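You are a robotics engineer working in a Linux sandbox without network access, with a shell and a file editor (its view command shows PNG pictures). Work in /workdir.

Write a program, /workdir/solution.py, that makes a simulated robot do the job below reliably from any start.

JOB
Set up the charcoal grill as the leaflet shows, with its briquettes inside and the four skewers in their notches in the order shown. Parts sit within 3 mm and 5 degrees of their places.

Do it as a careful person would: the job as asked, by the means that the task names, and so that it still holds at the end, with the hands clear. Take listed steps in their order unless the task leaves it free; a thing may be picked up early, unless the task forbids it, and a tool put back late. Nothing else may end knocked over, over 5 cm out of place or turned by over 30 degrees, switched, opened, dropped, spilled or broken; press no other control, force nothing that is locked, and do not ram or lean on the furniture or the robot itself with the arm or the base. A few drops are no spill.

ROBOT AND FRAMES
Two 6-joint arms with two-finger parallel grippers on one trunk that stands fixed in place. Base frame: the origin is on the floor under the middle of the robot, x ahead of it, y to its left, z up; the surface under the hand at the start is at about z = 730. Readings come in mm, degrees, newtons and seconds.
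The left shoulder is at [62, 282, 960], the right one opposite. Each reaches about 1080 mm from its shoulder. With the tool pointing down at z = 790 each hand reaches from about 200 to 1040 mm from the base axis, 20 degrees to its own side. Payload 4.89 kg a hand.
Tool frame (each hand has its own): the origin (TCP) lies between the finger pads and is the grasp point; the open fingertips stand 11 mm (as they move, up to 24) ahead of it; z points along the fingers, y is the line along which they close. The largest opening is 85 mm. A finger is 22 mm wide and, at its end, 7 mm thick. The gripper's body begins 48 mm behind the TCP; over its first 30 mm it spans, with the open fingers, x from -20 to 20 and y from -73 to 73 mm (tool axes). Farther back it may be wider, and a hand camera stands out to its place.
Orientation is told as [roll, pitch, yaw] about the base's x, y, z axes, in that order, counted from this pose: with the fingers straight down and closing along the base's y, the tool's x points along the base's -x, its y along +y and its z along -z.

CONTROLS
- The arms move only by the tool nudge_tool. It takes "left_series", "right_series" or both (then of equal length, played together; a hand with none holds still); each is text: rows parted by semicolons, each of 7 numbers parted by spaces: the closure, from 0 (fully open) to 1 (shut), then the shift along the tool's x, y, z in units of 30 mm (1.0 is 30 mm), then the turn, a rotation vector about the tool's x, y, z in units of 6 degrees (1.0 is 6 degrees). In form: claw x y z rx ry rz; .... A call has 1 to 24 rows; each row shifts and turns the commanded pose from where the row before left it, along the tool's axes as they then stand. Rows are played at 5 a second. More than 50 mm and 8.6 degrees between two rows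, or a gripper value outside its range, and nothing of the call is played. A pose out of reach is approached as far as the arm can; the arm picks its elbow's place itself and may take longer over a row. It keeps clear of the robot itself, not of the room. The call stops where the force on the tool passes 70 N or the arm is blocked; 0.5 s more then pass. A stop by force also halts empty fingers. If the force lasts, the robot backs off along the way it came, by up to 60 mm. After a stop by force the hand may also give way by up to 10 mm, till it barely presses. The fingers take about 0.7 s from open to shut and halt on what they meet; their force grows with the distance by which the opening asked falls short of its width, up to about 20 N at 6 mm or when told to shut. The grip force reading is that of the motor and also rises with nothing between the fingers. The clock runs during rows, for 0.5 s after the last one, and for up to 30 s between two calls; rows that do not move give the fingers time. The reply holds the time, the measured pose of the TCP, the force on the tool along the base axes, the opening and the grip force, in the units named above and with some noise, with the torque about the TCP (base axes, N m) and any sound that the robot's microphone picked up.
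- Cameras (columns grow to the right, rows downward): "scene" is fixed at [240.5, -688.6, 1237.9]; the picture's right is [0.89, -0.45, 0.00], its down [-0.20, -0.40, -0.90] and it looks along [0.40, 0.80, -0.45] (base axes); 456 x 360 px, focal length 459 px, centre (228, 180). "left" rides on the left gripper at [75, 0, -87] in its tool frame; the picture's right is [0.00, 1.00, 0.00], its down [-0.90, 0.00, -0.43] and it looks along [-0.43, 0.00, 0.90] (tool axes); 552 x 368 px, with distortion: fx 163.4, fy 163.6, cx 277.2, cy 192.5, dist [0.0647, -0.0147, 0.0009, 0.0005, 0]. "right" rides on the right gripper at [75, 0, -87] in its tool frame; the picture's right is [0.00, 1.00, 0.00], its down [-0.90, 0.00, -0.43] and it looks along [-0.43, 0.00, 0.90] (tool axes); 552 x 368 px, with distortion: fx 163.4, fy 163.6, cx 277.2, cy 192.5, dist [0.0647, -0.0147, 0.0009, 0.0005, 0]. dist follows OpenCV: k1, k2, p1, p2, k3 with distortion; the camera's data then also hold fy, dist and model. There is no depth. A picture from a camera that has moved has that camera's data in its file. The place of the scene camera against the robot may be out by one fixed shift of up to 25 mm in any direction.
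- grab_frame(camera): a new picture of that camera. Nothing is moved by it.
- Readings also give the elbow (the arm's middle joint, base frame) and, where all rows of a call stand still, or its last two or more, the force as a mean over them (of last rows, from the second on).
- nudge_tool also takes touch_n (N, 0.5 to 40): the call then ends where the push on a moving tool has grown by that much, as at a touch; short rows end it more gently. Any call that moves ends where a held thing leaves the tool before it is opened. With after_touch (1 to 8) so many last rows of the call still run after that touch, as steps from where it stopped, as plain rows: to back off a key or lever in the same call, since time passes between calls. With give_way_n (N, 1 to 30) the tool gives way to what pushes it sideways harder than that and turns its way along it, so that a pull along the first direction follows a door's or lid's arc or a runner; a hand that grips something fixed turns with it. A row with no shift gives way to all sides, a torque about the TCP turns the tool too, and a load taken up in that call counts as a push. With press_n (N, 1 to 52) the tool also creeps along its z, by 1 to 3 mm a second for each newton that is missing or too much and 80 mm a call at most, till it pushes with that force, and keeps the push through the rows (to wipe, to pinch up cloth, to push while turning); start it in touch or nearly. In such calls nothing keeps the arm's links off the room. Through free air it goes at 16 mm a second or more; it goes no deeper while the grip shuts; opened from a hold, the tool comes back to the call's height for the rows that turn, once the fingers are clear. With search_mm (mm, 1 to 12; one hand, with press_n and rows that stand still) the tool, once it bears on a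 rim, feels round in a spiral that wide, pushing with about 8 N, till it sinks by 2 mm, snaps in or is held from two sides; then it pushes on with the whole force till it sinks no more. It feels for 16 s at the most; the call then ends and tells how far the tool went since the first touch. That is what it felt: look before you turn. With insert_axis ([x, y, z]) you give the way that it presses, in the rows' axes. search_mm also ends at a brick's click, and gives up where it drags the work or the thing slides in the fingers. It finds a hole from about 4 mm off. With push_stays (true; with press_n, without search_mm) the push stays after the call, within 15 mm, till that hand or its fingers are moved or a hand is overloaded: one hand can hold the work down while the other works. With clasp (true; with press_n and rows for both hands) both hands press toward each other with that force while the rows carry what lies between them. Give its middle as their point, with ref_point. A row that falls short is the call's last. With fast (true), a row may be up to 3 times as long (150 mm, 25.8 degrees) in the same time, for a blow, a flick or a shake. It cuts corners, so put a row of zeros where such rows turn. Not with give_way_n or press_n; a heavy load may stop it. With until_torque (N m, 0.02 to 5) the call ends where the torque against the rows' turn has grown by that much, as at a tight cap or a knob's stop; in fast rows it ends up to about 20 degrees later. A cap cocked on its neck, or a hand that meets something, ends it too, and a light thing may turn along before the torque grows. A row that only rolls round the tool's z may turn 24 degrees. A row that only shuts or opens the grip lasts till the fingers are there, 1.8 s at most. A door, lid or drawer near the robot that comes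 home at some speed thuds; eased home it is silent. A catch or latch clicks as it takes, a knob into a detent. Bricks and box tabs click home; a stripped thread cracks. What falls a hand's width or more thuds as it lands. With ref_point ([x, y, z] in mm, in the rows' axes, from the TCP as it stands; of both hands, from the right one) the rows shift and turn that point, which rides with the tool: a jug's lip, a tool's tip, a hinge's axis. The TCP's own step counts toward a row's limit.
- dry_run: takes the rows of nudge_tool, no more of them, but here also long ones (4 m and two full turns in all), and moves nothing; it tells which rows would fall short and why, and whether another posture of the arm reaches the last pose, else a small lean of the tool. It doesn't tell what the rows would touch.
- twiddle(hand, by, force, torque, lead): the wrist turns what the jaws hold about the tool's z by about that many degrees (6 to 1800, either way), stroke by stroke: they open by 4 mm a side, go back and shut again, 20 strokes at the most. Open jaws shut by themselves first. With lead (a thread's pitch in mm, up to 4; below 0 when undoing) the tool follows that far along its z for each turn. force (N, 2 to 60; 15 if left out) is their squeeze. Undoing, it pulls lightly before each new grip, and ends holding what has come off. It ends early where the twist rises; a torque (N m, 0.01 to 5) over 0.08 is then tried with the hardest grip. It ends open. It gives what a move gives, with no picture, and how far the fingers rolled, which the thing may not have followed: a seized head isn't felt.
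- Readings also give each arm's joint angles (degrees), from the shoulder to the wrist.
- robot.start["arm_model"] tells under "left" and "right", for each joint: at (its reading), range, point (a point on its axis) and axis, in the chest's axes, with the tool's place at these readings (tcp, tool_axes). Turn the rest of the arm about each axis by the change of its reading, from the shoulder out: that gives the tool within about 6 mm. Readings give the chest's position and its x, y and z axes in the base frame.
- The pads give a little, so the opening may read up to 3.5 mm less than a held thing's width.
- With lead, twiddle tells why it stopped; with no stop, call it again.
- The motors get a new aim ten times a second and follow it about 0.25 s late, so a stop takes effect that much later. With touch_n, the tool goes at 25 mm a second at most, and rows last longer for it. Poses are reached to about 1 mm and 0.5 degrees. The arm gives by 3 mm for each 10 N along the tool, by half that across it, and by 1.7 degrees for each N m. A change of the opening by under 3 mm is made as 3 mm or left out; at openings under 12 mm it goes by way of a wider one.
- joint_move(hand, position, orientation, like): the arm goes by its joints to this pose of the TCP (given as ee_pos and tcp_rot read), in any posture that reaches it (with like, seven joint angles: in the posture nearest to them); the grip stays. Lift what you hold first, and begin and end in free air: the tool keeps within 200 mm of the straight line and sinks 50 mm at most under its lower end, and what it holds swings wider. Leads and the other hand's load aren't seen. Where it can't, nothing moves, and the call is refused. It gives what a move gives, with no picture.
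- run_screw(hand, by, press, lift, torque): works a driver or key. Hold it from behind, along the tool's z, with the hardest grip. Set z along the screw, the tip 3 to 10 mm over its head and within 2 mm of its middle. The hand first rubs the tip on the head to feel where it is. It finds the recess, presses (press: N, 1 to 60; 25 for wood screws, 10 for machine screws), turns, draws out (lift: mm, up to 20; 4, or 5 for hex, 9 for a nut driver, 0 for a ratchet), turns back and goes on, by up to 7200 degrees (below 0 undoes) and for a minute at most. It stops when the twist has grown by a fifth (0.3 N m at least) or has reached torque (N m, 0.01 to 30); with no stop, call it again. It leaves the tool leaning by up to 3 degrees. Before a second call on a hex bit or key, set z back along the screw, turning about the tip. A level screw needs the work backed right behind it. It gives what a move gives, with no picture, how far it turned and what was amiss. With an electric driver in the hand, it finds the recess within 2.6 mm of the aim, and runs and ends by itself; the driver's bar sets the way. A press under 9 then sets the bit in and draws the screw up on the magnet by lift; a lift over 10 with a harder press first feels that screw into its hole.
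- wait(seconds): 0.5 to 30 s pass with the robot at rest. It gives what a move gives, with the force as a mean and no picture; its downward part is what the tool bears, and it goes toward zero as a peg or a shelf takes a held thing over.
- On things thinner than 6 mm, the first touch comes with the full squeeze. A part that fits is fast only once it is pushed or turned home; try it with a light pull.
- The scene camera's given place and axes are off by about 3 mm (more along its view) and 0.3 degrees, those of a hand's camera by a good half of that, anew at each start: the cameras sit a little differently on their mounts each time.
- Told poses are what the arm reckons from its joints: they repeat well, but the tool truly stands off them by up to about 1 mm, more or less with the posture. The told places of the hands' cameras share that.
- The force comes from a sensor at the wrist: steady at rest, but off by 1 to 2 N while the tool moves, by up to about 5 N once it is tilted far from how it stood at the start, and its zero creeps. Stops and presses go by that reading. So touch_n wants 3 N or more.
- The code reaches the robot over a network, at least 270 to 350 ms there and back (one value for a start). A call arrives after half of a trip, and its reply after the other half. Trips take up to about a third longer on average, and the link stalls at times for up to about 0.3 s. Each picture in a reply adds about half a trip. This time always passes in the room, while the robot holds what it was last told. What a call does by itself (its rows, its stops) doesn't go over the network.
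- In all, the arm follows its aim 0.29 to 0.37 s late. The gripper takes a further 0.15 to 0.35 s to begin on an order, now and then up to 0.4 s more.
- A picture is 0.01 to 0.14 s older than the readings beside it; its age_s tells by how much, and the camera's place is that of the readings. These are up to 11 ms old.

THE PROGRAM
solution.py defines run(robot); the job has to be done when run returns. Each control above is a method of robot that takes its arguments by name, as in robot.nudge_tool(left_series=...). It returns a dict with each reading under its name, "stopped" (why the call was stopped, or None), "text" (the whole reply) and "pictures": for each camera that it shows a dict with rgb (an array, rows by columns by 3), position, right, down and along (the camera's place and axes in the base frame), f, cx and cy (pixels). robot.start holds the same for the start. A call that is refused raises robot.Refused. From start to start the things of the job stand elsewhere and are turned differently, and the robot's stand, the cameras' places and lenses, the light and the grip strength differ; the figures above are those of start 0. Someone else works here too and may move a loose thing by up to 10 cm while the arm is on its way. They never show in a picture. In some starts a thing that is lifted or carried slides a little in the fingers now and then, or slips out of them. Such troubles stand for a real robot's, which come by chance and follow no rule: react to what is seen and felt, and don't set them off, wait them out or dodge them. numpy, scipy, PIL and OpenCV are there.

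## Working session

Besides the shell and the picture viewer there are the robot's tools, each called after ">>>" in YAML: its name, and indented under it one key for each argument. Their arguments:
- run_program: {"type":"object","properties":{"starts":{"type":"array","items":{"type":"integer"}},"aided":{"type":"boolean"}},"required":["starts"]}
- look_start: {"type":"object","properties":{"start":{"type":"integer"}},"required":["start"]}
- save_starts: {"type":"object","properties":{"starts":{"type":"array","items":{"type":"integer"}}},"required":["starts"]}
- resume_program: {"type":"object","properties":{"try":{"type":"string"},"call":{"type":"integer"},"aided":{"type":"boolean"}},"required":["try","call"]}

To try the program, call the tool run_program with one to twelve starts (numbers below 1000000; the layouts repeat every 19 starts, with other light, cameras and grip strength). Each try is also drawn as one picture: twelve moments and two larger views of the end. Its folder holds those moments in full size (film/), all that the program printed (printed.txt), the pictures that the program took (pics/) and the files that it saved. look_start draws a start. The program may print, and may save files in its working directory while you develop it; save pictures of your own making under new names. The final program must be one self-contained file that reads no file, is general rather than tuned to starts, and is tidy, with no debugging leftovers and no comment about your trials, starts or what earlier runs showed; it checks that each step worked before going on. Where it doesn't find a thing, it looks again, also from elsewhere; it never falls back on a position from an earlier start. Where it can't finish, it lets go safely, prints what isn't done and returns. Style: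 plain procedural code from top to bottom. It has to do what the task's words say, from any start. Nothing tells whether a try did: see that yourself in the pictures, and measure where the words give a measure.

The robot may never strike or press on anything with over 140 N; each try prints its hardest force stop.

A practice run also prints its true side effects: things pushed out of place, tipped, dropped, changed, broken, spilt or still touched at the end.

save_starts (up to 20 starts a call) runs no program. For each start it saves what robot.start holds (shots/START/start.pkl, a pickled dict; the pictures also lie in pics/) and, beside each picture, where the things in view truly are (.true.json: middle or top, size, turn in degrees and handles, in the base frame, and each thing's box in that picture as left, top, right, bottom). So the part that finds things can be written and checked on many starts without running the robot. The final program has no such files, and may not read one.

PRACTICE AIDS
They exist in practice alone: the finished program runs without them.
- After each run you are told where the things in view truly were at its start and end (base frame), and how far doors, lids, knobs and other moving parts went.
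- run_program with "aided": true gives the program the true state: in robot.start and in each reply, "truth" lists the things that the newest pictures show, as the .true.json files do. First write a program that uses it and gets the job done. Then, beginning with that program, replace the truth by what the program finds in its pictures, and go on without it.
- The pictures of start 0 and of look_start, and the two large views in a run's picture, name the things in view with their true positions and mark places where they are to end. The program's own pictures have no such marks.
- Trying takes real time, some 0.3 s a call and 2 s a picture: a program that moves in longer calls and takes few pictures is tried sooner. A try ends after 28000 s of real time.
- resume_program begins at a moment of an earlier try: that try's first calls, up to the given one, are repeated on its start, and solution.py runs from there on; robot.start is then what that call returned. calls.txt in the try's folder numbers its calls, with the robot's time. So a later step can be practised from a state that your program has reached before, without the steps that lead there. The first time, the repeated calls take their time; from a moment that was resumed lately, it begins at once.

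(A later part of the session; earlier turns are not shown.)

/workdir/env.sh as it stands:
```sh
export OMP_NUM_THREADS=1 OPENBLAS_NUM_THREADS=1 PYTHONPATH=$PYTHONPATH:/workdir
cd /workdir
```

```bash
cd /workdir && . ./env.sh && ls && tail -8 solution.py && wc -l src/*.py && cat build.sh && diff -r src src_v16 && echo same
```

```text
base11.pkl
base11b.pkl
build.sh
core.py
dev
env.sh
final_024.py
fit0.py
geo.py
grip.pkl
lib0.py
m_base.py
m_grip.py
mont.py
pics
runs
shots
solution.py
src
src_v10
src_v11
src_v12
src_v13
src_v14
src_v15
src_v16
src_v8
src_v9
start0
t.py
t2.py
t3.py
t4.py
tmp
up.py
def run(robot):
    _hooks(); _keep_going(); t = _tm.time()
    try: (_resume if _RESUME else _core_run)(_Recorder(robot))
    except Exception: _say(_tb.format_exc()); print(_tb.format_exc()[-600:])
    _say('real time %.0f cpu %.0f' % (_tm.time() - t, _tm.process_time()))
    _pk.dump(dict(start=_pack(robot.start), log=_LOG, held=_HELD, states=_STATES), open('log.pkl', 'wb')); open('log.txt', 'w').write('\n'.join(_TXT) + '\n')
_INJECT = ([['pan', 'rail', 'tomato'], ['grate', 'short wall', 'pepper'], ['long wall', 'shallot', 'garlic']], {'short wall': 0.5, 'long wall': 0.5, 'rail': 0.5})
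_CALLS = [0, 0, 0, 1, 1, 2, 2, 3]
  139 src/a_head.py
  116 src/b_parts.py
   81 src/c_camera.py
  158 src/d_fit.py
  155 src/e_search.py
  118 src/e_tumble.py
  206 src/f_motion.py
   71 src/g_task.py
  174 src/g_update.py
  212 src/h_plan.py
  244 src/i_act.py
 1674 total
#!/bin/sh
cd /workdir; cat src/[a-y]_*.py > core.py
if [ "$1" = final ]; then cp core.py solution.py; else cat core.py dev/harness.py > solution.py; fi
python -c "import ast;ast.parse(open('/workdir/solution.py').read())"; wc -l core.py
same
```

>>> run_program:
  starts: [836,837,838,839,840,841,842,843,844,845,846,847]
  aided: true

```text
start 836: the program ran to its end; ended at 130 s after 50 calls; force stops 0; side effects: none; picture: runs/033_start836/film.png
truly, at the start (base frame, mm): grill base middle [573.0, 102.0, 781.0], turned -92.0 degrees; ash pan middle [435.0, 304.0, 739.0], turned 95.0 degrees; fire grate middle [583.0, 450.0, 740.0], turned 67.0 degrees; charcoal briquette middle [647.0, -148.0, 742.0], turned 74.0 degrees; charcoal briquette middle [755.0, 392.0, 742.0], turned 50.0 degrees; charcoal briquette middle [861.0, 439.0, 742.0], turned 138.0 degrees; charcoal briquette middle [791.0, 266.0, 742.0], turned 122.0 degrees; charcoal briquette middle [548.0, 268.0, 742.0], turned -115.0 degrees; long clay wall middle [725.0, 110.0, 773.0], turned -90.0 degrees; short clay wall middle [685.0, 170.0, 773.0], turned -90.0 degrees; long clay wall middle [765.0, 110.0, 773.0], turned -90.0 degrees; short clay wall middle [685.0, 50.0, 773.0], turned -90.0 degrees; notched rail middle [823.0, -93.0, 739.0], turned -97.0 degrees; notched rail middle [748.0, -230.0, 739.0], turned -94.0 degrees; tomato skewer middle [510.0, -230.0, 758.0], turned -77.0 degrees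; shallot skewer middle [483.0, -109.0, 758.0], turned -77.0 degrees
truly, at the end (base frame, mm): grill base middle [573.0, 102.0, 781.0], turned -92.0 degrees; ash pan middle [434.0, 304.0, 739.0], turned 95.0 degrees; fire grate middle [583.0, 450.0, 740.0], turned 67.0 degrees; charcoal briquette middle [647.0, -148.0, 742.0], turned 74.0 degrees; charcoal briquette middle [755.0, 392.0, 742.0], turned 50.0 degrees; charcoal briquette middle [861.0, 439.0, 742.0], turned 138.0 degrees; charcoal briquette middle [791.0, 266.0, 742.0], turned 122.0 degrees; charcoal briquette middle [548.0, 268.0, 742.0], turned -115.0 degrees; long clay wall middle [725.0, 110.0, 773.0], turned -90.0 degrees; short clay wall middle [685.0, 170.0, 773.0], turned -90.0 degrees; long clay wall middle [765.0, 110.0, 773.0], turned -90.0 degrees; short clay wall middle [685.0, 50.0, 773.0], turned -90.0 degrees; notched rail middle [823.0, -93.0, 739.0], turned -97.0 degrees; notched rail middle [748.0, -230.0, 739.0], turned -94.0 degrees; tomato skewer middle [510.0, -230.0, 758.0], turned -77.0 degrees; shallot skewer middle [483.0, -109.0, 758.0], turned -77.0 degrees
Stopped: the pan cannot be reached. Not in place: pan, grate, briquette, short wall, long wall, rail, tomato, shallot, garlic, pepper.

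start 837: the program ran to its end; ended at 1235 s after 531 calls; force stops 0; side effects: none; picture: runs/033_start837/film.png
truly, at the start (base frame, mm): grill base middle [524.0, 126.0, 781.0], turned -94.0 degrees; ash pan middle [388.0, 311.0, 739.0], turned -88.0 degrees; fire grate middle [524.0, 391.0, 740.0], turned -116.0 degrees; charcoal briquette middle [679.0, 447.0, 742.0], turned -2.0 degrees; charcoal briquette middle [842.0, 513.0, 742.0], turned 119.0 degrees; charcoal briquette middle [689.0, 334.0, 742.0], turned 142.0 degrees; charcoal briquette middle [721.0, 261.0, 742.0], turned 90.0 degrees; charcoal briquette middle [783.0, 151.0, 742.0], turned 114.0 degrees; long clay wall middle [675.0, 110.0, 773.0], turned -90.0 degrees; short clay wall middle [635.0, 170.0, 773.0], turned -90.0 degrees; long clay wall middle [715.0, 110.0, 773.0], turned -90.0 degrees; short clay wall middle [635.0, 50.0, 773.0], turned -90.0 degrees; notched rail middle [634.0, -149.0, 739.0], turned -91.0 degrees; notched rail middle [689.0, -178.0, 739.0], turned -82.0 degrees; tomato skewer middle [495.0, -229.0, 758.0], turned -75.0 degrees; shallot skewer middle [463.0, -109.0, 758.0], turned -75.0 degrees
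truly, at the end (base frame, mm): grill base middle [524.0, 126.0, 781.0], turned -94.0 degrees; ash pan middle [525.0, 125.0, 759.0], turned -94.0 degrees; fire grate middle [524.0, 126.0, 772.0], turned -93.0 degrees; charcoal briquette middle [524.0, 126.0, 784.0], turned -94.0 degrees; charcoal briquette middle [526.0, 158.0, 784.0], turned 86.0 degrees; charcoal briquette middle [519.0, 63.0, 784.0], turned 86.0 degrees; charcoal briquette middle [527.0, 189.0, 784.0], turned 86.0 degrees; charcoal briquette middle [522.0, 94.0, 784.0], turned 86.0 degrees; long clay wall middle [474.0, 130.0, 785.0], turned -94.0 degrees; short clay wall middle [518.0, 26.0, 785.0], turned 176.0 degrees; long clay wall middle [574.0, 123.0, 785.0], turned -94.0 degrees; short clay wall middle [529.0, 227.0, 785.0], turned -4.0 degrees; notched rail middle [474.0, 130.0, 829.0], turned -94.0 degrees; notched rail middle [574.0, 123.0, 829.0], turned -94.0 degrees; tomato skewer middle [528.0, 192.0, 829.0], turned -94.0 degrees; shallot skewer middle [526.0, 148.0, 829.0], turned -94.0 degrees

start 838: the program ran to its end; ended at 1105 s after 491 calls; force stops 0; side effects: none; picture: runs/033_start838/film.png
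truly, at the start (base frame, mm): grill base middle [563.0, 195.0, 781.0], turned -85.0 degrees; ash pan middle [477.0, 429.0, 739.0], turned -124.0 degrees; fire grate middle [617.0, 527.0, 740.0], turned -95.0 degrees; charcoal briquette middle [438.0, 274.0, 742.0], turned 33.0 degrees; charcoal briquette middle [880.0, 508.0, 742.0], turned -155.0 degrees; charcoal briquette middle [614.0, 388.0, 742.0], turned 42.0 degrees; charcoal briquette middle [820.0, 490.0, 742.0], turned 16.0 degrees; charcoal briquette middle [723.0, 477.0, 742.0], turned 67.0 degrees; long clay wall middle [752.0, 239.0, 773.0], turned -72.0 degrees; short clay wall middle [696.0, 284.0, 773.0], turned -72.0 degrees; long clay wall middle [791.0, 251.0, 773.0], turned -72.0 degrees; short clay wall middle [732.0, 169.0, 773.0], turned -72.0 degrees; notched rail middle [699.0, -111.0, 739.0], turned -79.0 degrees; notched rail middle [854.0, -139.0, 739.0], turned 88.0 degrees; tomato skewer middle [540.0, -151.0, 758.0], turned -64.0 degrees; shallot skewer middle [486.0, -40.0, 758.0], turned -64.0 degrees
truly, at the end (base frame, mm): grill base middle [563.0, 195.0, 781.0], turned -85.0 degrees; ash pan middle [563.0, 195.0, 759.0], turned -85.0 degrees; fire grate middle [564.0, 195.0, 772.0], turned -85.0 degrees; charcoal briquette middle [559.0, 256.0, 784.0], turned 95.0 degrees; charcoal briquette middle [566.0, 163.0, 784.0], turned 94.0 degrees; charcoal briquette middle [561.0, 226.0, 784.0], turned 94.0 degrees; charcoal briquette middle [569.0, 131.0, 784.0], turned -85.0 degrees; charcoal briquette middle [563.0, 196.0, 784.0], turned 95.0 degrees; long clay wall middle [514.0, 191.0, 785.0], turned -85.0 degrees; short clay wall middle [554.0, 295.0, 785.0], turned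 5.0 degrees; long clay wall middle [614.0, 200.0, 785.0], turned -85.0 degrees; short clay wall middle [572.0, 94.0, 785.0], turned 5.0 degrees; notched rail middle [614.0, 199.0, 829.0], turned -85.0 degrees; notched rail middle [514.0, 190.0, 829.0], turned 95.0 degrees; tomato skewer middle [558.0, 260.0, 829.0], turned -85.0 degrees; shallot skewer middle [562.0, 216.0, 829.0], turned -85.0 degrees

start 839: the program ran to its end; ended at 1223 s after 524 calls; force stops 0; side effects: none; picture: runs/033_start839/film.png
truly, at the start (base frame, mm): grill base middle [659.0, 151.0, 781.0], turned 82.0 degrees; ash pan middle [596.0, 406.0, 739.0], turned 90.0 degrees; fire grate middle [715.0, 389.0, 740.0], turned -98.0 degrees; charcoal briquette middle [843.0, 529.0, 742.0], turned 136.0 degrees; charcoal briquette middle [832.0, 382.0, 742.0], turned 102.0 degrees; charcoal briquette middle [956.0, 196.0, 742.0], turned -168.0 degrees; charcoal briquette middle [933.0, 395.0, 742.0], turned -100.0 degrees; charcoal briquette middle [991.0, 540.0, 742.0], turned -41.0 degrees; long clay wall middle [847.0, 200.0, 773.0], turned -93.0 degrees; short clay wall middle [810.0, 262.0, 773.0], turned -93.0 degrees; long clay wall middle [887.0, 198.0, 773.0], turned -93.0 degrees; short clay wall middle [804.0, 142.0, 773.0], turned -93.0 degrees; notched rail middle [819.0, -123.0, 739.0], turned -103.0 degrees; notched rail middle [974.0, -144.0, 739.0], turned -79.0 degrees; tomato skewer middle [664.0, -140.0, 758.0], turned -91.0 degrees; shallot skewer middle [666.0, -16.0, 758.0], turned -91.0 degrees
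truly, at the end (base frame, mm): grill base middle [659.0, 151.0, 781.0], turned 82.0 degrees; ash pan middle [660.0, 151.0, 759.0], turned 82.0 degrees; fire grate middle [660.0, 151.0, 772.0], turned -98.0 degrees; charcoal briquette middle [655.0, 120.0, 784.0], turned 82.0 degrees; charcoal briquette middle [650.0, 89.0, 784.0], turned 82.0 degrees; charcoal briquette middle [669.0, 214.0, 784.0], turned -99.0 degrees; charcoal briquette middle [665.0, 182.0, 784.0], turned -98.0 degrees; charcoal briquette middle [659.0, 150.0, 784.0], turned -99.0 degrees; long clay wall middle [709.0, 144.0, 785.0], turned -98.0 degrees; short clay wall middle [646.0, 52.0, 785.0], turned 171.0 degrees; long clay wall middle [610.0, 158.0, 785.0], turned -98.0 degrees; short clay wall middle [673.0, 250.0, 785.0], turned -9.0 degrees; notched rail middle [709.0, 144.0, 829.0], turned -98.0 degrees; notched rail middle [610.0, 159.0, 829.0], turned -98.0 degrees; tomato skewer middle [669.0, 216.0, 829.0], turned -98.0 degrees; shallot skewer middle [663.0, 172.0, 829.0], turned -98.0 degrees

start 840: the program ran to its end; ended at 1604 s after 648 calls; force stops 0; side effects: none; picture: runs/033_start840/film.png
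truly, at the start (base frame, mm): grill base middle [519.0, 124.0, 781.0], turned 23.0 degrees; ash pan middle [443.0, 396.0, 739.0], turned 93.0 degrees; fire grate middle [560.0, 349.0, 740.0], turned -103.0 degrees; charcoal briquette middle [795.0, 372.0, 742.0], turned 172.0 degrees; charcoal briquette middle [723.0, 359.0, 742.0], turned -22.0 degrees; charcoal briquette middle [696.0, 467.0, 742.0], turned 100.0 degrees; charcoal briquette middle [737.0, 274.0, 742.0], turned -106.0 degrees; charcoal briquette middle [649.0, 541.0, 742.0], turned -174.0 degrees; long clay wall middle [764.0, 96.0, 773.0], turned -92.0 degrees; short clay wall middle [726.0, 158.0, 773.0], turned -92.0 degrees; long clay wall middle [804.0, 95.0, 773.0], turned -92.0 degrees; short clay wall middle [722.0, 38.0, 773.0], turned -92.0 degrees; notched rail middle [685.0, -146.0, 739.0], turned -83.0 degrees; notched rail middle [836.0, -169.0, 739.0], turned -109.0 degrees; tomato skewer middle [553.0, -157.0, 758.0], turned -89.0 degrees; shallot skewer middle [550.0, -33.0, 758.0], turned -89.0 degrees
truly, at the end (base frame, mm): grill base middle [519.0, 124.0, 781.0], turned 23.0 degrees; charcoal briquette middle [548.0, 137.0, 784.0], turned -157.0 degrees; charcoal briquette middle [576.0, 148.0, 784.0], turned 23.0 degrees; charcoal briquette middle [491.0, 112.0, 784.0], turned 23.0 degrees; charcoal briquette middle [462.0, 99.0, 784.0], turned -157.0 degrees; charcoal briquette middle [519.0, 123.0, 784.0], turned -157.0 degrees; long clay wall middle [540.0, 78.0, 785.0], turned -157.0 degrees; short clay wall middle [611.0, 164.0, 785.0], turned -67.0 degrees; long clay wall middle [500.0, 171.0, 785.0], turned -157.0 degrees; short clay wall middle [426.0, 85.0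, 785.0], turned -67.0 degrees; notched rail middle [500.0, 170.0, 829.0], turned 23.0 degrees; notched rail middle [538.0, 78.0, 829.0], turned 23.0 degrees; tomato skewer middle [580.0, 150.0, 829.0], turned -159.0 degrees; shallot skewer middle [539.0, 133.0, 829.0], turned -157.0 degrees; garlic skewer middle [499.0, 116.0, 829.0], turned -159.0 degrees; chilli skewer middle [459.0, 98.0, 829.0], turned -157.0 degrees

start 841: the program ran to its end; ended at 1181 s after 516 calls; force stops 0; side effects: none; picture: runs/033_start841/film.png
truly, at the start (base frame, mm): grill base middle [625.0, 128.0, 781.0], turned -93.0 degrees; ash pan middle [512.0, 478.0, 739.0], turned 106.0 degrees; fire grate middle [665.0, 366.0, 740.0], turned -90.0 degrees; charcoal briquette middle [499.0, 263.0, 742.0], turned -137.0 degrees; charcoal briquette middle [846.0, 513.0, 742.0], turned -12.0 degrees; charcoal briquette middle [764.0, 464.0, 742.0], turned 161.0 degrees; charcoal briquette middle [652.0, 539.0, 742.0], turned 109.0 degrees; charcoal briquette middle [837.0, 364.0, 742.0], turned -33.0 degrees; long clay wall middle [803.0, 200.0, 773.0], turned -82.0 degrees; short clay wall middle [756.0, 254.0, 773.0], turned -82.0 degrees; long clay wall middle [843.0, 205.0, 773.0], turned -82.0 degrees; short clay wall middle [772.0, 135.0, 773.0], turned -82.0 degrees; notched rail middle [878.0, -145.0, 739.0], turned 98.0 degrees; notched rail middle [741.0, -131.0, 739.0], turned 128.0 degrees; tomato skewer middle [528.0, -182.0, 758.0], turned -95.0 degrees; shallot skewer middle [539.0, -58.0, 758.0], turned -95.0 degrees
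truly, at the end (base frame, mm): grill base middle [625.0, 128.0, 781.0], turned -93.0 degrees; ash pan middle [626.0, 128.0, 759.0], turned 87.0 degrees; fire grate middle [625.0, 128.0, 772.0], turned -93.0 degrees; charcoal briquette middle [629.0, 192.0, 784.0], turned -93.0 degrees; charcoal briquette middle [625.0, 128.0, 784.0], turned -93.0 degrees; charcoal briquette middle [624.0, 97.0, 784.0], turned 87.0 degrees; charcoal briquette middle [627.0, 159.0, 784.0], turned 86.0 degrees; charcoal briquette middle [622.0, 65.0, 784.0], turned -93.0 degrees; long clay wall middle [676.0, 126.0, 785.0], turned -93.0 degrees; short clay wall middle [620.0, 28.0, 785.0], turned 177.0 degrees; long clay wall middle [576.0, 131.0, 785.0], turned -93.0 degrees; short clay wall middle [632.0, 228.0, 785.0], turned -3.0 degrees; notched rail middle [576.0, 131.0, 829.0], turned 87.0 degrees; notched rail middle [676.0, 126.0, 829.0], turned 87.0 degrees; tomato skewer middle [628.0, 194.0, 829.0], turned -93.0 degrees; shallot skewer middle [628.0, 150.0, 829.0], turned -93.0 degrees

start 842: the program ran to its end; ended at 1484 s after 582 calls; force stops 0; side effects: none; picture: runs/033_start842/film.png
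truly, at the start (base frame, mm): grill base middle [683.0, 177.0, 781.0], turned -90.0 degrees; ash pan middle [556.0, 410.0, 739.0], turned -85.0 degrees; fire grate middle [663.0, 407.0, 740.0], turned -96.0 degrees; charcoal briquette middle [576.0, 90.0, 742.0], turned 158.0 degrees; charcoal briquette middle [541.0, 264.0, 742.0], turned -171.0 degrees; charcoal briquette middle [876.0, 471.0, 742.0], turned -110.0 degrees; charcoal briquette middle [649.0, 578.0, 742.0], turned -52.0 degrees; charcoal briquette middle [754.0, 543.0, 742.0], turned 0.0 degrees; long clay wall middle [861.0, 171.0, 773.0], turned -70.0 degrees; short clay wall middle [803.0, 213.0, 773.0], turned -70.0 degrees; long clay wall middle [898.0, 185.0, 773.0], turned -70.0 degrees; short clay wall middle [844.0, 101.0, 773.0], turned -70.0 degrees; notched rail middle [775.0, -87.0, 739.0], turned -88.0 degrees; notched rail middle [870.0, -144.0, 739.0], turned 63.0 degrees; tomato skewer middle [624.0, -176.0, 758.0], turned -79.0 degrees; shallot skewer middle [600.0, -54.0, 758.0], turned -79.0 degrees
truly, at the end (base frame, mm): grill base middle [683.0, 177.0, 781.0], turned -90.0 degrees; ash pan middle [684.0, 177.0, 759.0], turned -90.0 degrees; fire grate middle [683.0, 177.0, 772.0], turned -90.0 degrees; charcoal briquette middle [682.0, 113.0, 784.0], turned 90.0 degrees; charcoal briquette middle [683.0, 239.0, 784.0], turned -91.0 degrees; charcoal briquette middle [683.0, 208.0, 784.0], turned -90.0 degrees; charcoal briquette middle [683.0, 146.0, 784.0], turned -90.0 degrees; charcoal briquette middle [683.0, 177.0, 784.0], turned -90.0 degrees; long clay wall middle [733.0, 176.0, 785.0], turned -90.0 degrees; short clay wall middle [683.0, 277.0, 785.0], turned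 -1.0 degrees; long clay wall middle [633.0, 177.0, 785.0], turned -90.0 degrees; short clay wall middle [682.0, 76.0, 785.0], turned 0.0 degrees; notched rail middle [732.0, 176.0, 829.0], turned -90.0 degrees; notched rail middle [633.0, 177.0, 829.0], turned 90.0 degrees; tomato skewer middle [682.0, 243.0, 829.0], turned -90.0 degrees; shallot skewer middle [684.0, 198.0, 829.0], turned -90.0 degrees

start 843: the program ran to its end; ended at 1354 s after 575 calls; force stops 0; side effects: none; picture: runs/033_start843/film.png
truly, at the start (base frame, mm): grill base middle [573.0, 115.0, 781.0], turned -121.0 degrees; ash pan middle [547.0, 395.0, 739.0], turned 82.0 degrees; fire grate middle [666.0, 347.0, 740.0], turned -90.0 degrees; charcoal briquette middle [824.0, 368.0, 742.0], turned 60.0 degrees; charcoal briquette middle [827.0, 471.0, 742.0], turned -98.0 degrees; charcoal briquette middle [864.0, 266.0, 742.0], turned -33.0 degrees; charcoal briquette middle [783.0, 541.0, 742.0], turned 126.0 degrees; charcoal briquette middle [709.0, 509.0, 742.0], turned 29.0 degrees; long clay wall middle [821.0, 95.0, 773.0], turned -93.0 degrees; short clay wall middle [784.0, 157.0, 773.0], turned -93.0 degrees; long clay wall middle [861.0, 93.0, 773.0], turned -93.0 degrees; short clay wall middle [778.0, 37.0, 773.0], turned -93.0 degrees; notched rail middle [731.0, -125.0, 739.0], turned -90.0 degrees; notched rail middle [819.0, -161.0, 739.0], turned 110.0 degrees; tomato skewer middle [602.0, -232.0, 758.0], turned -98.0 degrees; shallot skewer middle [619.0, -110.0, 758.0], turned -98.0 degrees
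truly, at the end (base frame, mm): grill base middle [573.0, 115.0, 781.0], turned -121.0 degrees; ash pan middle [573.0, 115.0, 759.0], turned 58.0 degrees; fire grate middle [573.0, 115.0, 772.0], turned -122.0 degrees; charcoal briquette middle [606.0, 169.0, 784.0], turned 59.0 degrees; charcoal briquette middle [589.0, 141.0, 784.0], turned -121.0 degrees; charcoal briquette middle [540.0, 61.0, 784.0], turned -122.0 degrees; charcoal briquette middle [573.0, 114.0, 784.0], turned 59.0 degrees; charcoal briquette middle [557.0, 89.0, 784.0], turned 59.0 degrees; long clay wall middle [616.0, 89.0, 785.0], turned -121.0 degrees; short clay wall middle [625.0, 201.0, 785.0], turned -31.0 degrees; long clay wall middle [531.0, 142.0, 785.0], turned -121.0 degrees; short clay wall middle [521.0, 30.0, 785.0], turned -31.0 degrees; notched rail middle [616.0, 90.0, 829.0], turned -121.0 degrees; notched rail middle [530.0, 141.0, 829.0], turned 59.0 degrees; tomato skewer middle [608.0, 171.0, 829.0], turned -121.0 degrees; shallot skewer middle [585.0, 134.0, 829.0], turned -121.0 degrees

start 844: the program ran to its end; ended at 1641 s after 665 calls; force stops 0; side effects: none; picture: runs/033_start844/film.png
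truly, at the start (base frame, mm): grill base middle [516.0, 102.0, 781.0], turned -85.0 degrees; ash pan middle [383.0, 406.0, 739.0], turned -82.0 degrees; fire grate middle [496.0, 344.0, 740.0], turned -90.0 degrees; charcoal briquette middle [390.0, 115.0, 742.0], turned -70.0 degrees; charcoal briquette middle [770.0, 450.0, 742.0], turned 46.0 degrees; charcoal briquette middle [549.0, 494.0, 742.0], turned 36.0 degrees; charcoal briquette middle [629.0, 473.0, 742.0], turned -134.0 degrees; charcoal briquette middle [586.0, 308.0, 742.0], turned 147.0 degrees; long clay wall middle [708.0, 109.0, 773.0], turned -72.0 degrees; short clay wall middle [652.0, 155.0, 773.0], turned -72.0 degrees; long clay wall middle [746.0, 122.0, 773.0], turned -72.0 degrees; short clay wall middle [688.0, 40.0, 773.0], turned -72.0 degrees; notched rail middle [596.0, -183.0, 739.0], turned -78.0 degrees; notched rail middle [700.0, -182.0, 739.0], turned 104.0 degrees; tomato skewer middle [423.0, -208.0, 758.0], turned -87.0 degrees; shallot skewer middle [416.0, -84.0, 758.0], turned -87.0 degrees
truly, at the end (base frame, mm): grill base middle [516.0, 102.0, 781.0], turned -85.0 degrees; ash pan middle [516.0, 101.0, 759.0], turned -85.0 degrees; fire grate middle [516.0, 101.0, 772.0], turned -85.0 degrees; charcoal briquette middle [521.0, 38.0, 784.0], turned -85.0 degrees; charcoal briquette middle [512.0, 131.0, 784.0], turned 95.0 degrees; charcoal briquette middle [516.0, 101.0, 784.0], turned -85.0 degrees; charcoal briquette middle [512.0, 162.0, 784.0], turned -85.0 degrees; charcoal briquette middle [519.0, 69.0, 784.0], turned 95.0 degrees; long clay wall middle [466.0, 97.0, 785.0], turned -85.0 degrees; short clay wall middle [525.0, 2.0, 785.0], turned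 -175.0 degrees; long clay wall middle [566.0, 106.0, 785.0], turned -85.0 degrees; short clay wall middle [507.0, 201.0, 785.0], turned 5.0 degrees; notched rail middle [467.0, 97.0, 829.0], turned -85.0 degrees; notched rail middle [566.0, 106.0, 829.0], turned 95.0 degrees; tomato skewer middle [510.0, 167.0, 829.0], turned -85.0 degrees; shallot skewer middle [514.0, 123.0, 829.0], turned -85.0 degrees

start 845: the program ran to its end; ended at 961 s after 397 calls; force stops 0; side effects: none; picture: runs/033_start845/film.png
truly, at the start (base frame, mm): grill base middle [514.0, 174.0, 781.0], turned -94.0 degrees; ash pan middle [453.0, 400.0, 739.0], turned 94.0 degrees; fire grate middle [573.0, 402.0, 740.0], turned -91.0 degrees; charcoal briquette middle [705.0, 314.0, 742.0], turned -135.0 degrees; charcoal briquette middle [845.0, 415.0, 742.0], turned -122.0 degrees; charcoal briquette middle [656.0, 408.0, 742.0], turned -147.0 degrees; charcoal briquette middle [733.0, 458.0, 742.0], turned 170.0 degrees; charcoal briquette middle [729.0, 573.0, 742.0], turned -114.0 degrees; long clay wall middle [707.0, 136.0, 773.0], turned -82.0 degrees; short clay wall middle [658.0, 190.0, 773.0], turned -82.0 degrees; long clay wall middle [746.0, 142.0, 773.0], turned -82.0 degrees; short clay wall middle [676.0, 71.0, 773.0], turned -82.0 degrees; notched rail middle [738.0, -167.0, 739.0], turned -100.0 degrees; notched rail middle [675.0, -175.0, 739.0], turned 93.0 degrees; tomato skewer middle [487.0, -171.0, 758.0], turned -105.0 degrees; shallot skewer middle [519.0, -51.0, 758.0], turned -105.0 degrees
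truly, at the end (base frame, mm): grill base middle [514.0, 174.0, 781.0], turned -94.0 degrees; ash pan middle [514.0, 174.0, 759.0], turned 87.0 degrees; fire grate middle [515.0, 174.0, 772.0], turned -93.0 degrees; charcoal briquette middle [518.0, 238.0, 784.0], turned -93.0 degrees; charcoal briquette middle [514.0, 175.0, 784.0], turned -93.0 degrees; charcoal briquette middle [517.0, 206.0, 784.0], turned -93.0 degrees; charcoal briquette middle [512.0, 143.0, 784.0], turned -93.0 degrees; long clay wall middle [565.0, 171.0, 785.0], turned -93.0 degrees; short clay wall middle [520.0, 274.0, 785.0], turned -4.0 degrees; long clay wall middle [464.0, 177.0, 785.0], turned -94.0 degrees; short clay wall middle [507.0, 74.0, 785.0], turned -4.0 degrees; notched rail middle [738.0, -167.0, 739.0], turned -100.0 degrees; notched rail middle [525.0, 394.0, 739.0], turned 134.0 degrees; tomato skewer middle [487.0, -171.0, 758.0], turned -105.0 degrees; shallot skewer middle [519.0, -51.0, 758.0], turned -105.0 degrees; garlic skewer middle [471.0, -232.0, 758.0], turned -105.0 degrees
Stopped: the right arm was stopped on its way. Not in place: rail, tomato, shallot, garlic, pepper.

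start 846: the program ran to its end; ended at 1424 s after 589 calls; force stops 0; side effects: none; picture: runs/033_start846/film.png
truly, at the start (base frame, mm): grill base middle [618.0, 103.0, 781.0], turned -91.0 degrees; ash pan middle [511.0, 380.0, 739.0], turned 105.0 degrees; fire grate middle [696.0, 342.0, 740.0], turned -127.0 degrees; charcoal briquette middle [840.0, 431.0, 742.0], turned 142.0 degrees; charcoal briquette middle [893.0, 55.0, 742.0], turned 70.0 degrees; charcoal briquette middle [744.0, 535.0, 742.0], turned -134.0 degrees; charcoal briquette middle [620.0, 527.0, 742.0], turned -148.0 degrees; charcoal briquette middle [843.0, 346.0, 742.0], turned -102.0 degrees; long clay wall middle [777.0, 94.0, 773.0], turned -92.0 degrees; short clay wall middle [739.0, 155.0, 773.0], turned -92.0 degrees; long clay wall middle [817.0, 92.0, 773.0], turned -92.0 degrees; short clay wall middle [735.0, 35.0, 773.0], turned -92.0 degrees; notched rail middle [726.0, -190.0, 739.0], turned -109.0 degrees; notched rail middle [822.0, -217.0, 739.0], turned -102.0 degrees; tomato skewer middle [548.0, -194.0, 758.0], turned -86.0 degrees; shallot skewer middle [539.0, -70.0, 758.0], turned -86.0 degrees
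truly, at the end (base frame, mm): grill base middle [618.0, 102.0, 781.0], turned -91.0 degrees; ash pan middle [619.0, 102.0, 759.0], turned 89.0 degrees; fire grate middle [619.0, 103.0, 772.0], turned -91.0 degrees; charcoal briquette middle [617.0, 70.0, 784.0], turned 89.0 degrees; charcoal briquette middle [618.0, 136.0, 784.0], turned -91.0 degrees; charcoal briquette middle [617.0, 40.0, 784.0], turned 89.0 degrees; charcoal briquette middle [618.0, 102.0, 784.0], turned 88.0 degrees; charcoal briquette middle [619.0, 166.0, 784.0], turned -91.0 degrees; long clay wall middle [668.0, 102.0, 785.0], turned -91.0 degrees; short clay wall middle [616.0, 2.0, 785.0], turned 179.0 degrees; long clay wall middle [568.0, 104.0, 785.0], turned -91.0 degrees; short clay wall middle [619.0, 203.0, 785.0], turned -1.0 degrees; notched rail middle [668.0, 102.0, 829.0], turned -91.0 degrees; notched rail middle [568.0, 103.0, 829.0], turned -91.0 degrees; tomato skewer middle [620.0, 168.0, 829.0], turned -89.0 degrees; shallot skewer middle [620.0, 124.0, 829.0], turned -91.0 degrees

start 847: the program ran to its end; ended at 317 s after 113 calls; force stops 0; side effects: none; picture: runs/033_start847/film.png
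truly, at the start (base frame, mm): grill base middle [522.0, 157.0, 781.0], turned -95.0 degrees; ash pan middle [434.0, 373.0, 739.0], turned 33.0 degrees; fire grate middle [578.0, 381.0, 740.0], turned -90.0 degrees; charcoal briquette middle [690.0, 484.0, 742.0], turned -6.0 degrees; charcoal briquette middle [705.0, 368.0, 742.0], turned -50.0 degrees; charcoal briquette middle [485.0, 524.0, 742.0], turned -155.0 degrees; charcoal briquette middle [621.0, 592.0, 742.0], turned 165.0 degrees; charcoal briquette middle [791.0, 495.0, 742.0], turned -136.0 degrees; long clay wall middle [675.0, 160.0, 773.0], turned -90.0 degrees; short clay wall middle [635.0, 220.0, 773.0], turned -90.0 degrees; long clay wall middle [715.0, 160.0, 773.0], turned -90.0 degrees; short clay wall middle [635.0, 100.0, 773.0], turned -90.0 degrees; notched rail middle [615.0, -117.0, 739.0], turned -86.0 degrees; notched rail middle [693.0, -75.0, 739.0], turned -75.0 degrees; tomato skewer middle [497.0, -157.0, 758.0], turned -89.0 degrees; shallot skewer middle [494.0, -33.0, 758.0], turned -89.0 degrees
truly, at the end (base frame, mm): grill base middle [522.0, 157.0, 781.0], turned -95.0 degrees; ash pan middle [518.0, 214.0, 792.0], turned 73.0 degrees; fire grate middle [578.0, 381.0, 740.0], turned -90.0 degrees; charcoal briquette middle [690.0, 484.0, 742.0], turned -6.0 degrees; charcoal briquette middle [705.0, 368.0, 742.0], turned -50.0 degrees; charcoal briquette middle [485.0, 524.0, 742.0], turned -155.0 degrees; charcoal briquette middle [621.0, 592.0, 742.0], turned 165.0 degrees; charcoal briquette middle [791.0, 495.0, 742.0], turned -136.0 degrees; long clay wall middle [675.0, 160.0, 773.0], turned -90.0 degrees; short clay wall middle [635.0, 220.0, 773.0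], turned -90.0 degrees; long clay wall middle [715.0, 160.0, 773.0], turned -90.0 degrees; short clay wall middle [635.0, 100.0, 773.0], turned -90.0 degrees; notched rail middle [615.0, -117.0, 739.0], turned -86.0 degrees; notched rail middle [693.0, -75.0, 739.0], turned -75.0 degrees; tomato skewer middle [497.0, -157.0, 758.0], turned -89.0 degrees; shallot skewer middle [494.0, -33.0, 758.0], turned -89.0 degrees
Stopped: the pan cannot be reached. Not in place: pan, grate, briquette, short wall, long wall, rail, tomato, shallot, garlic, pepper.
```

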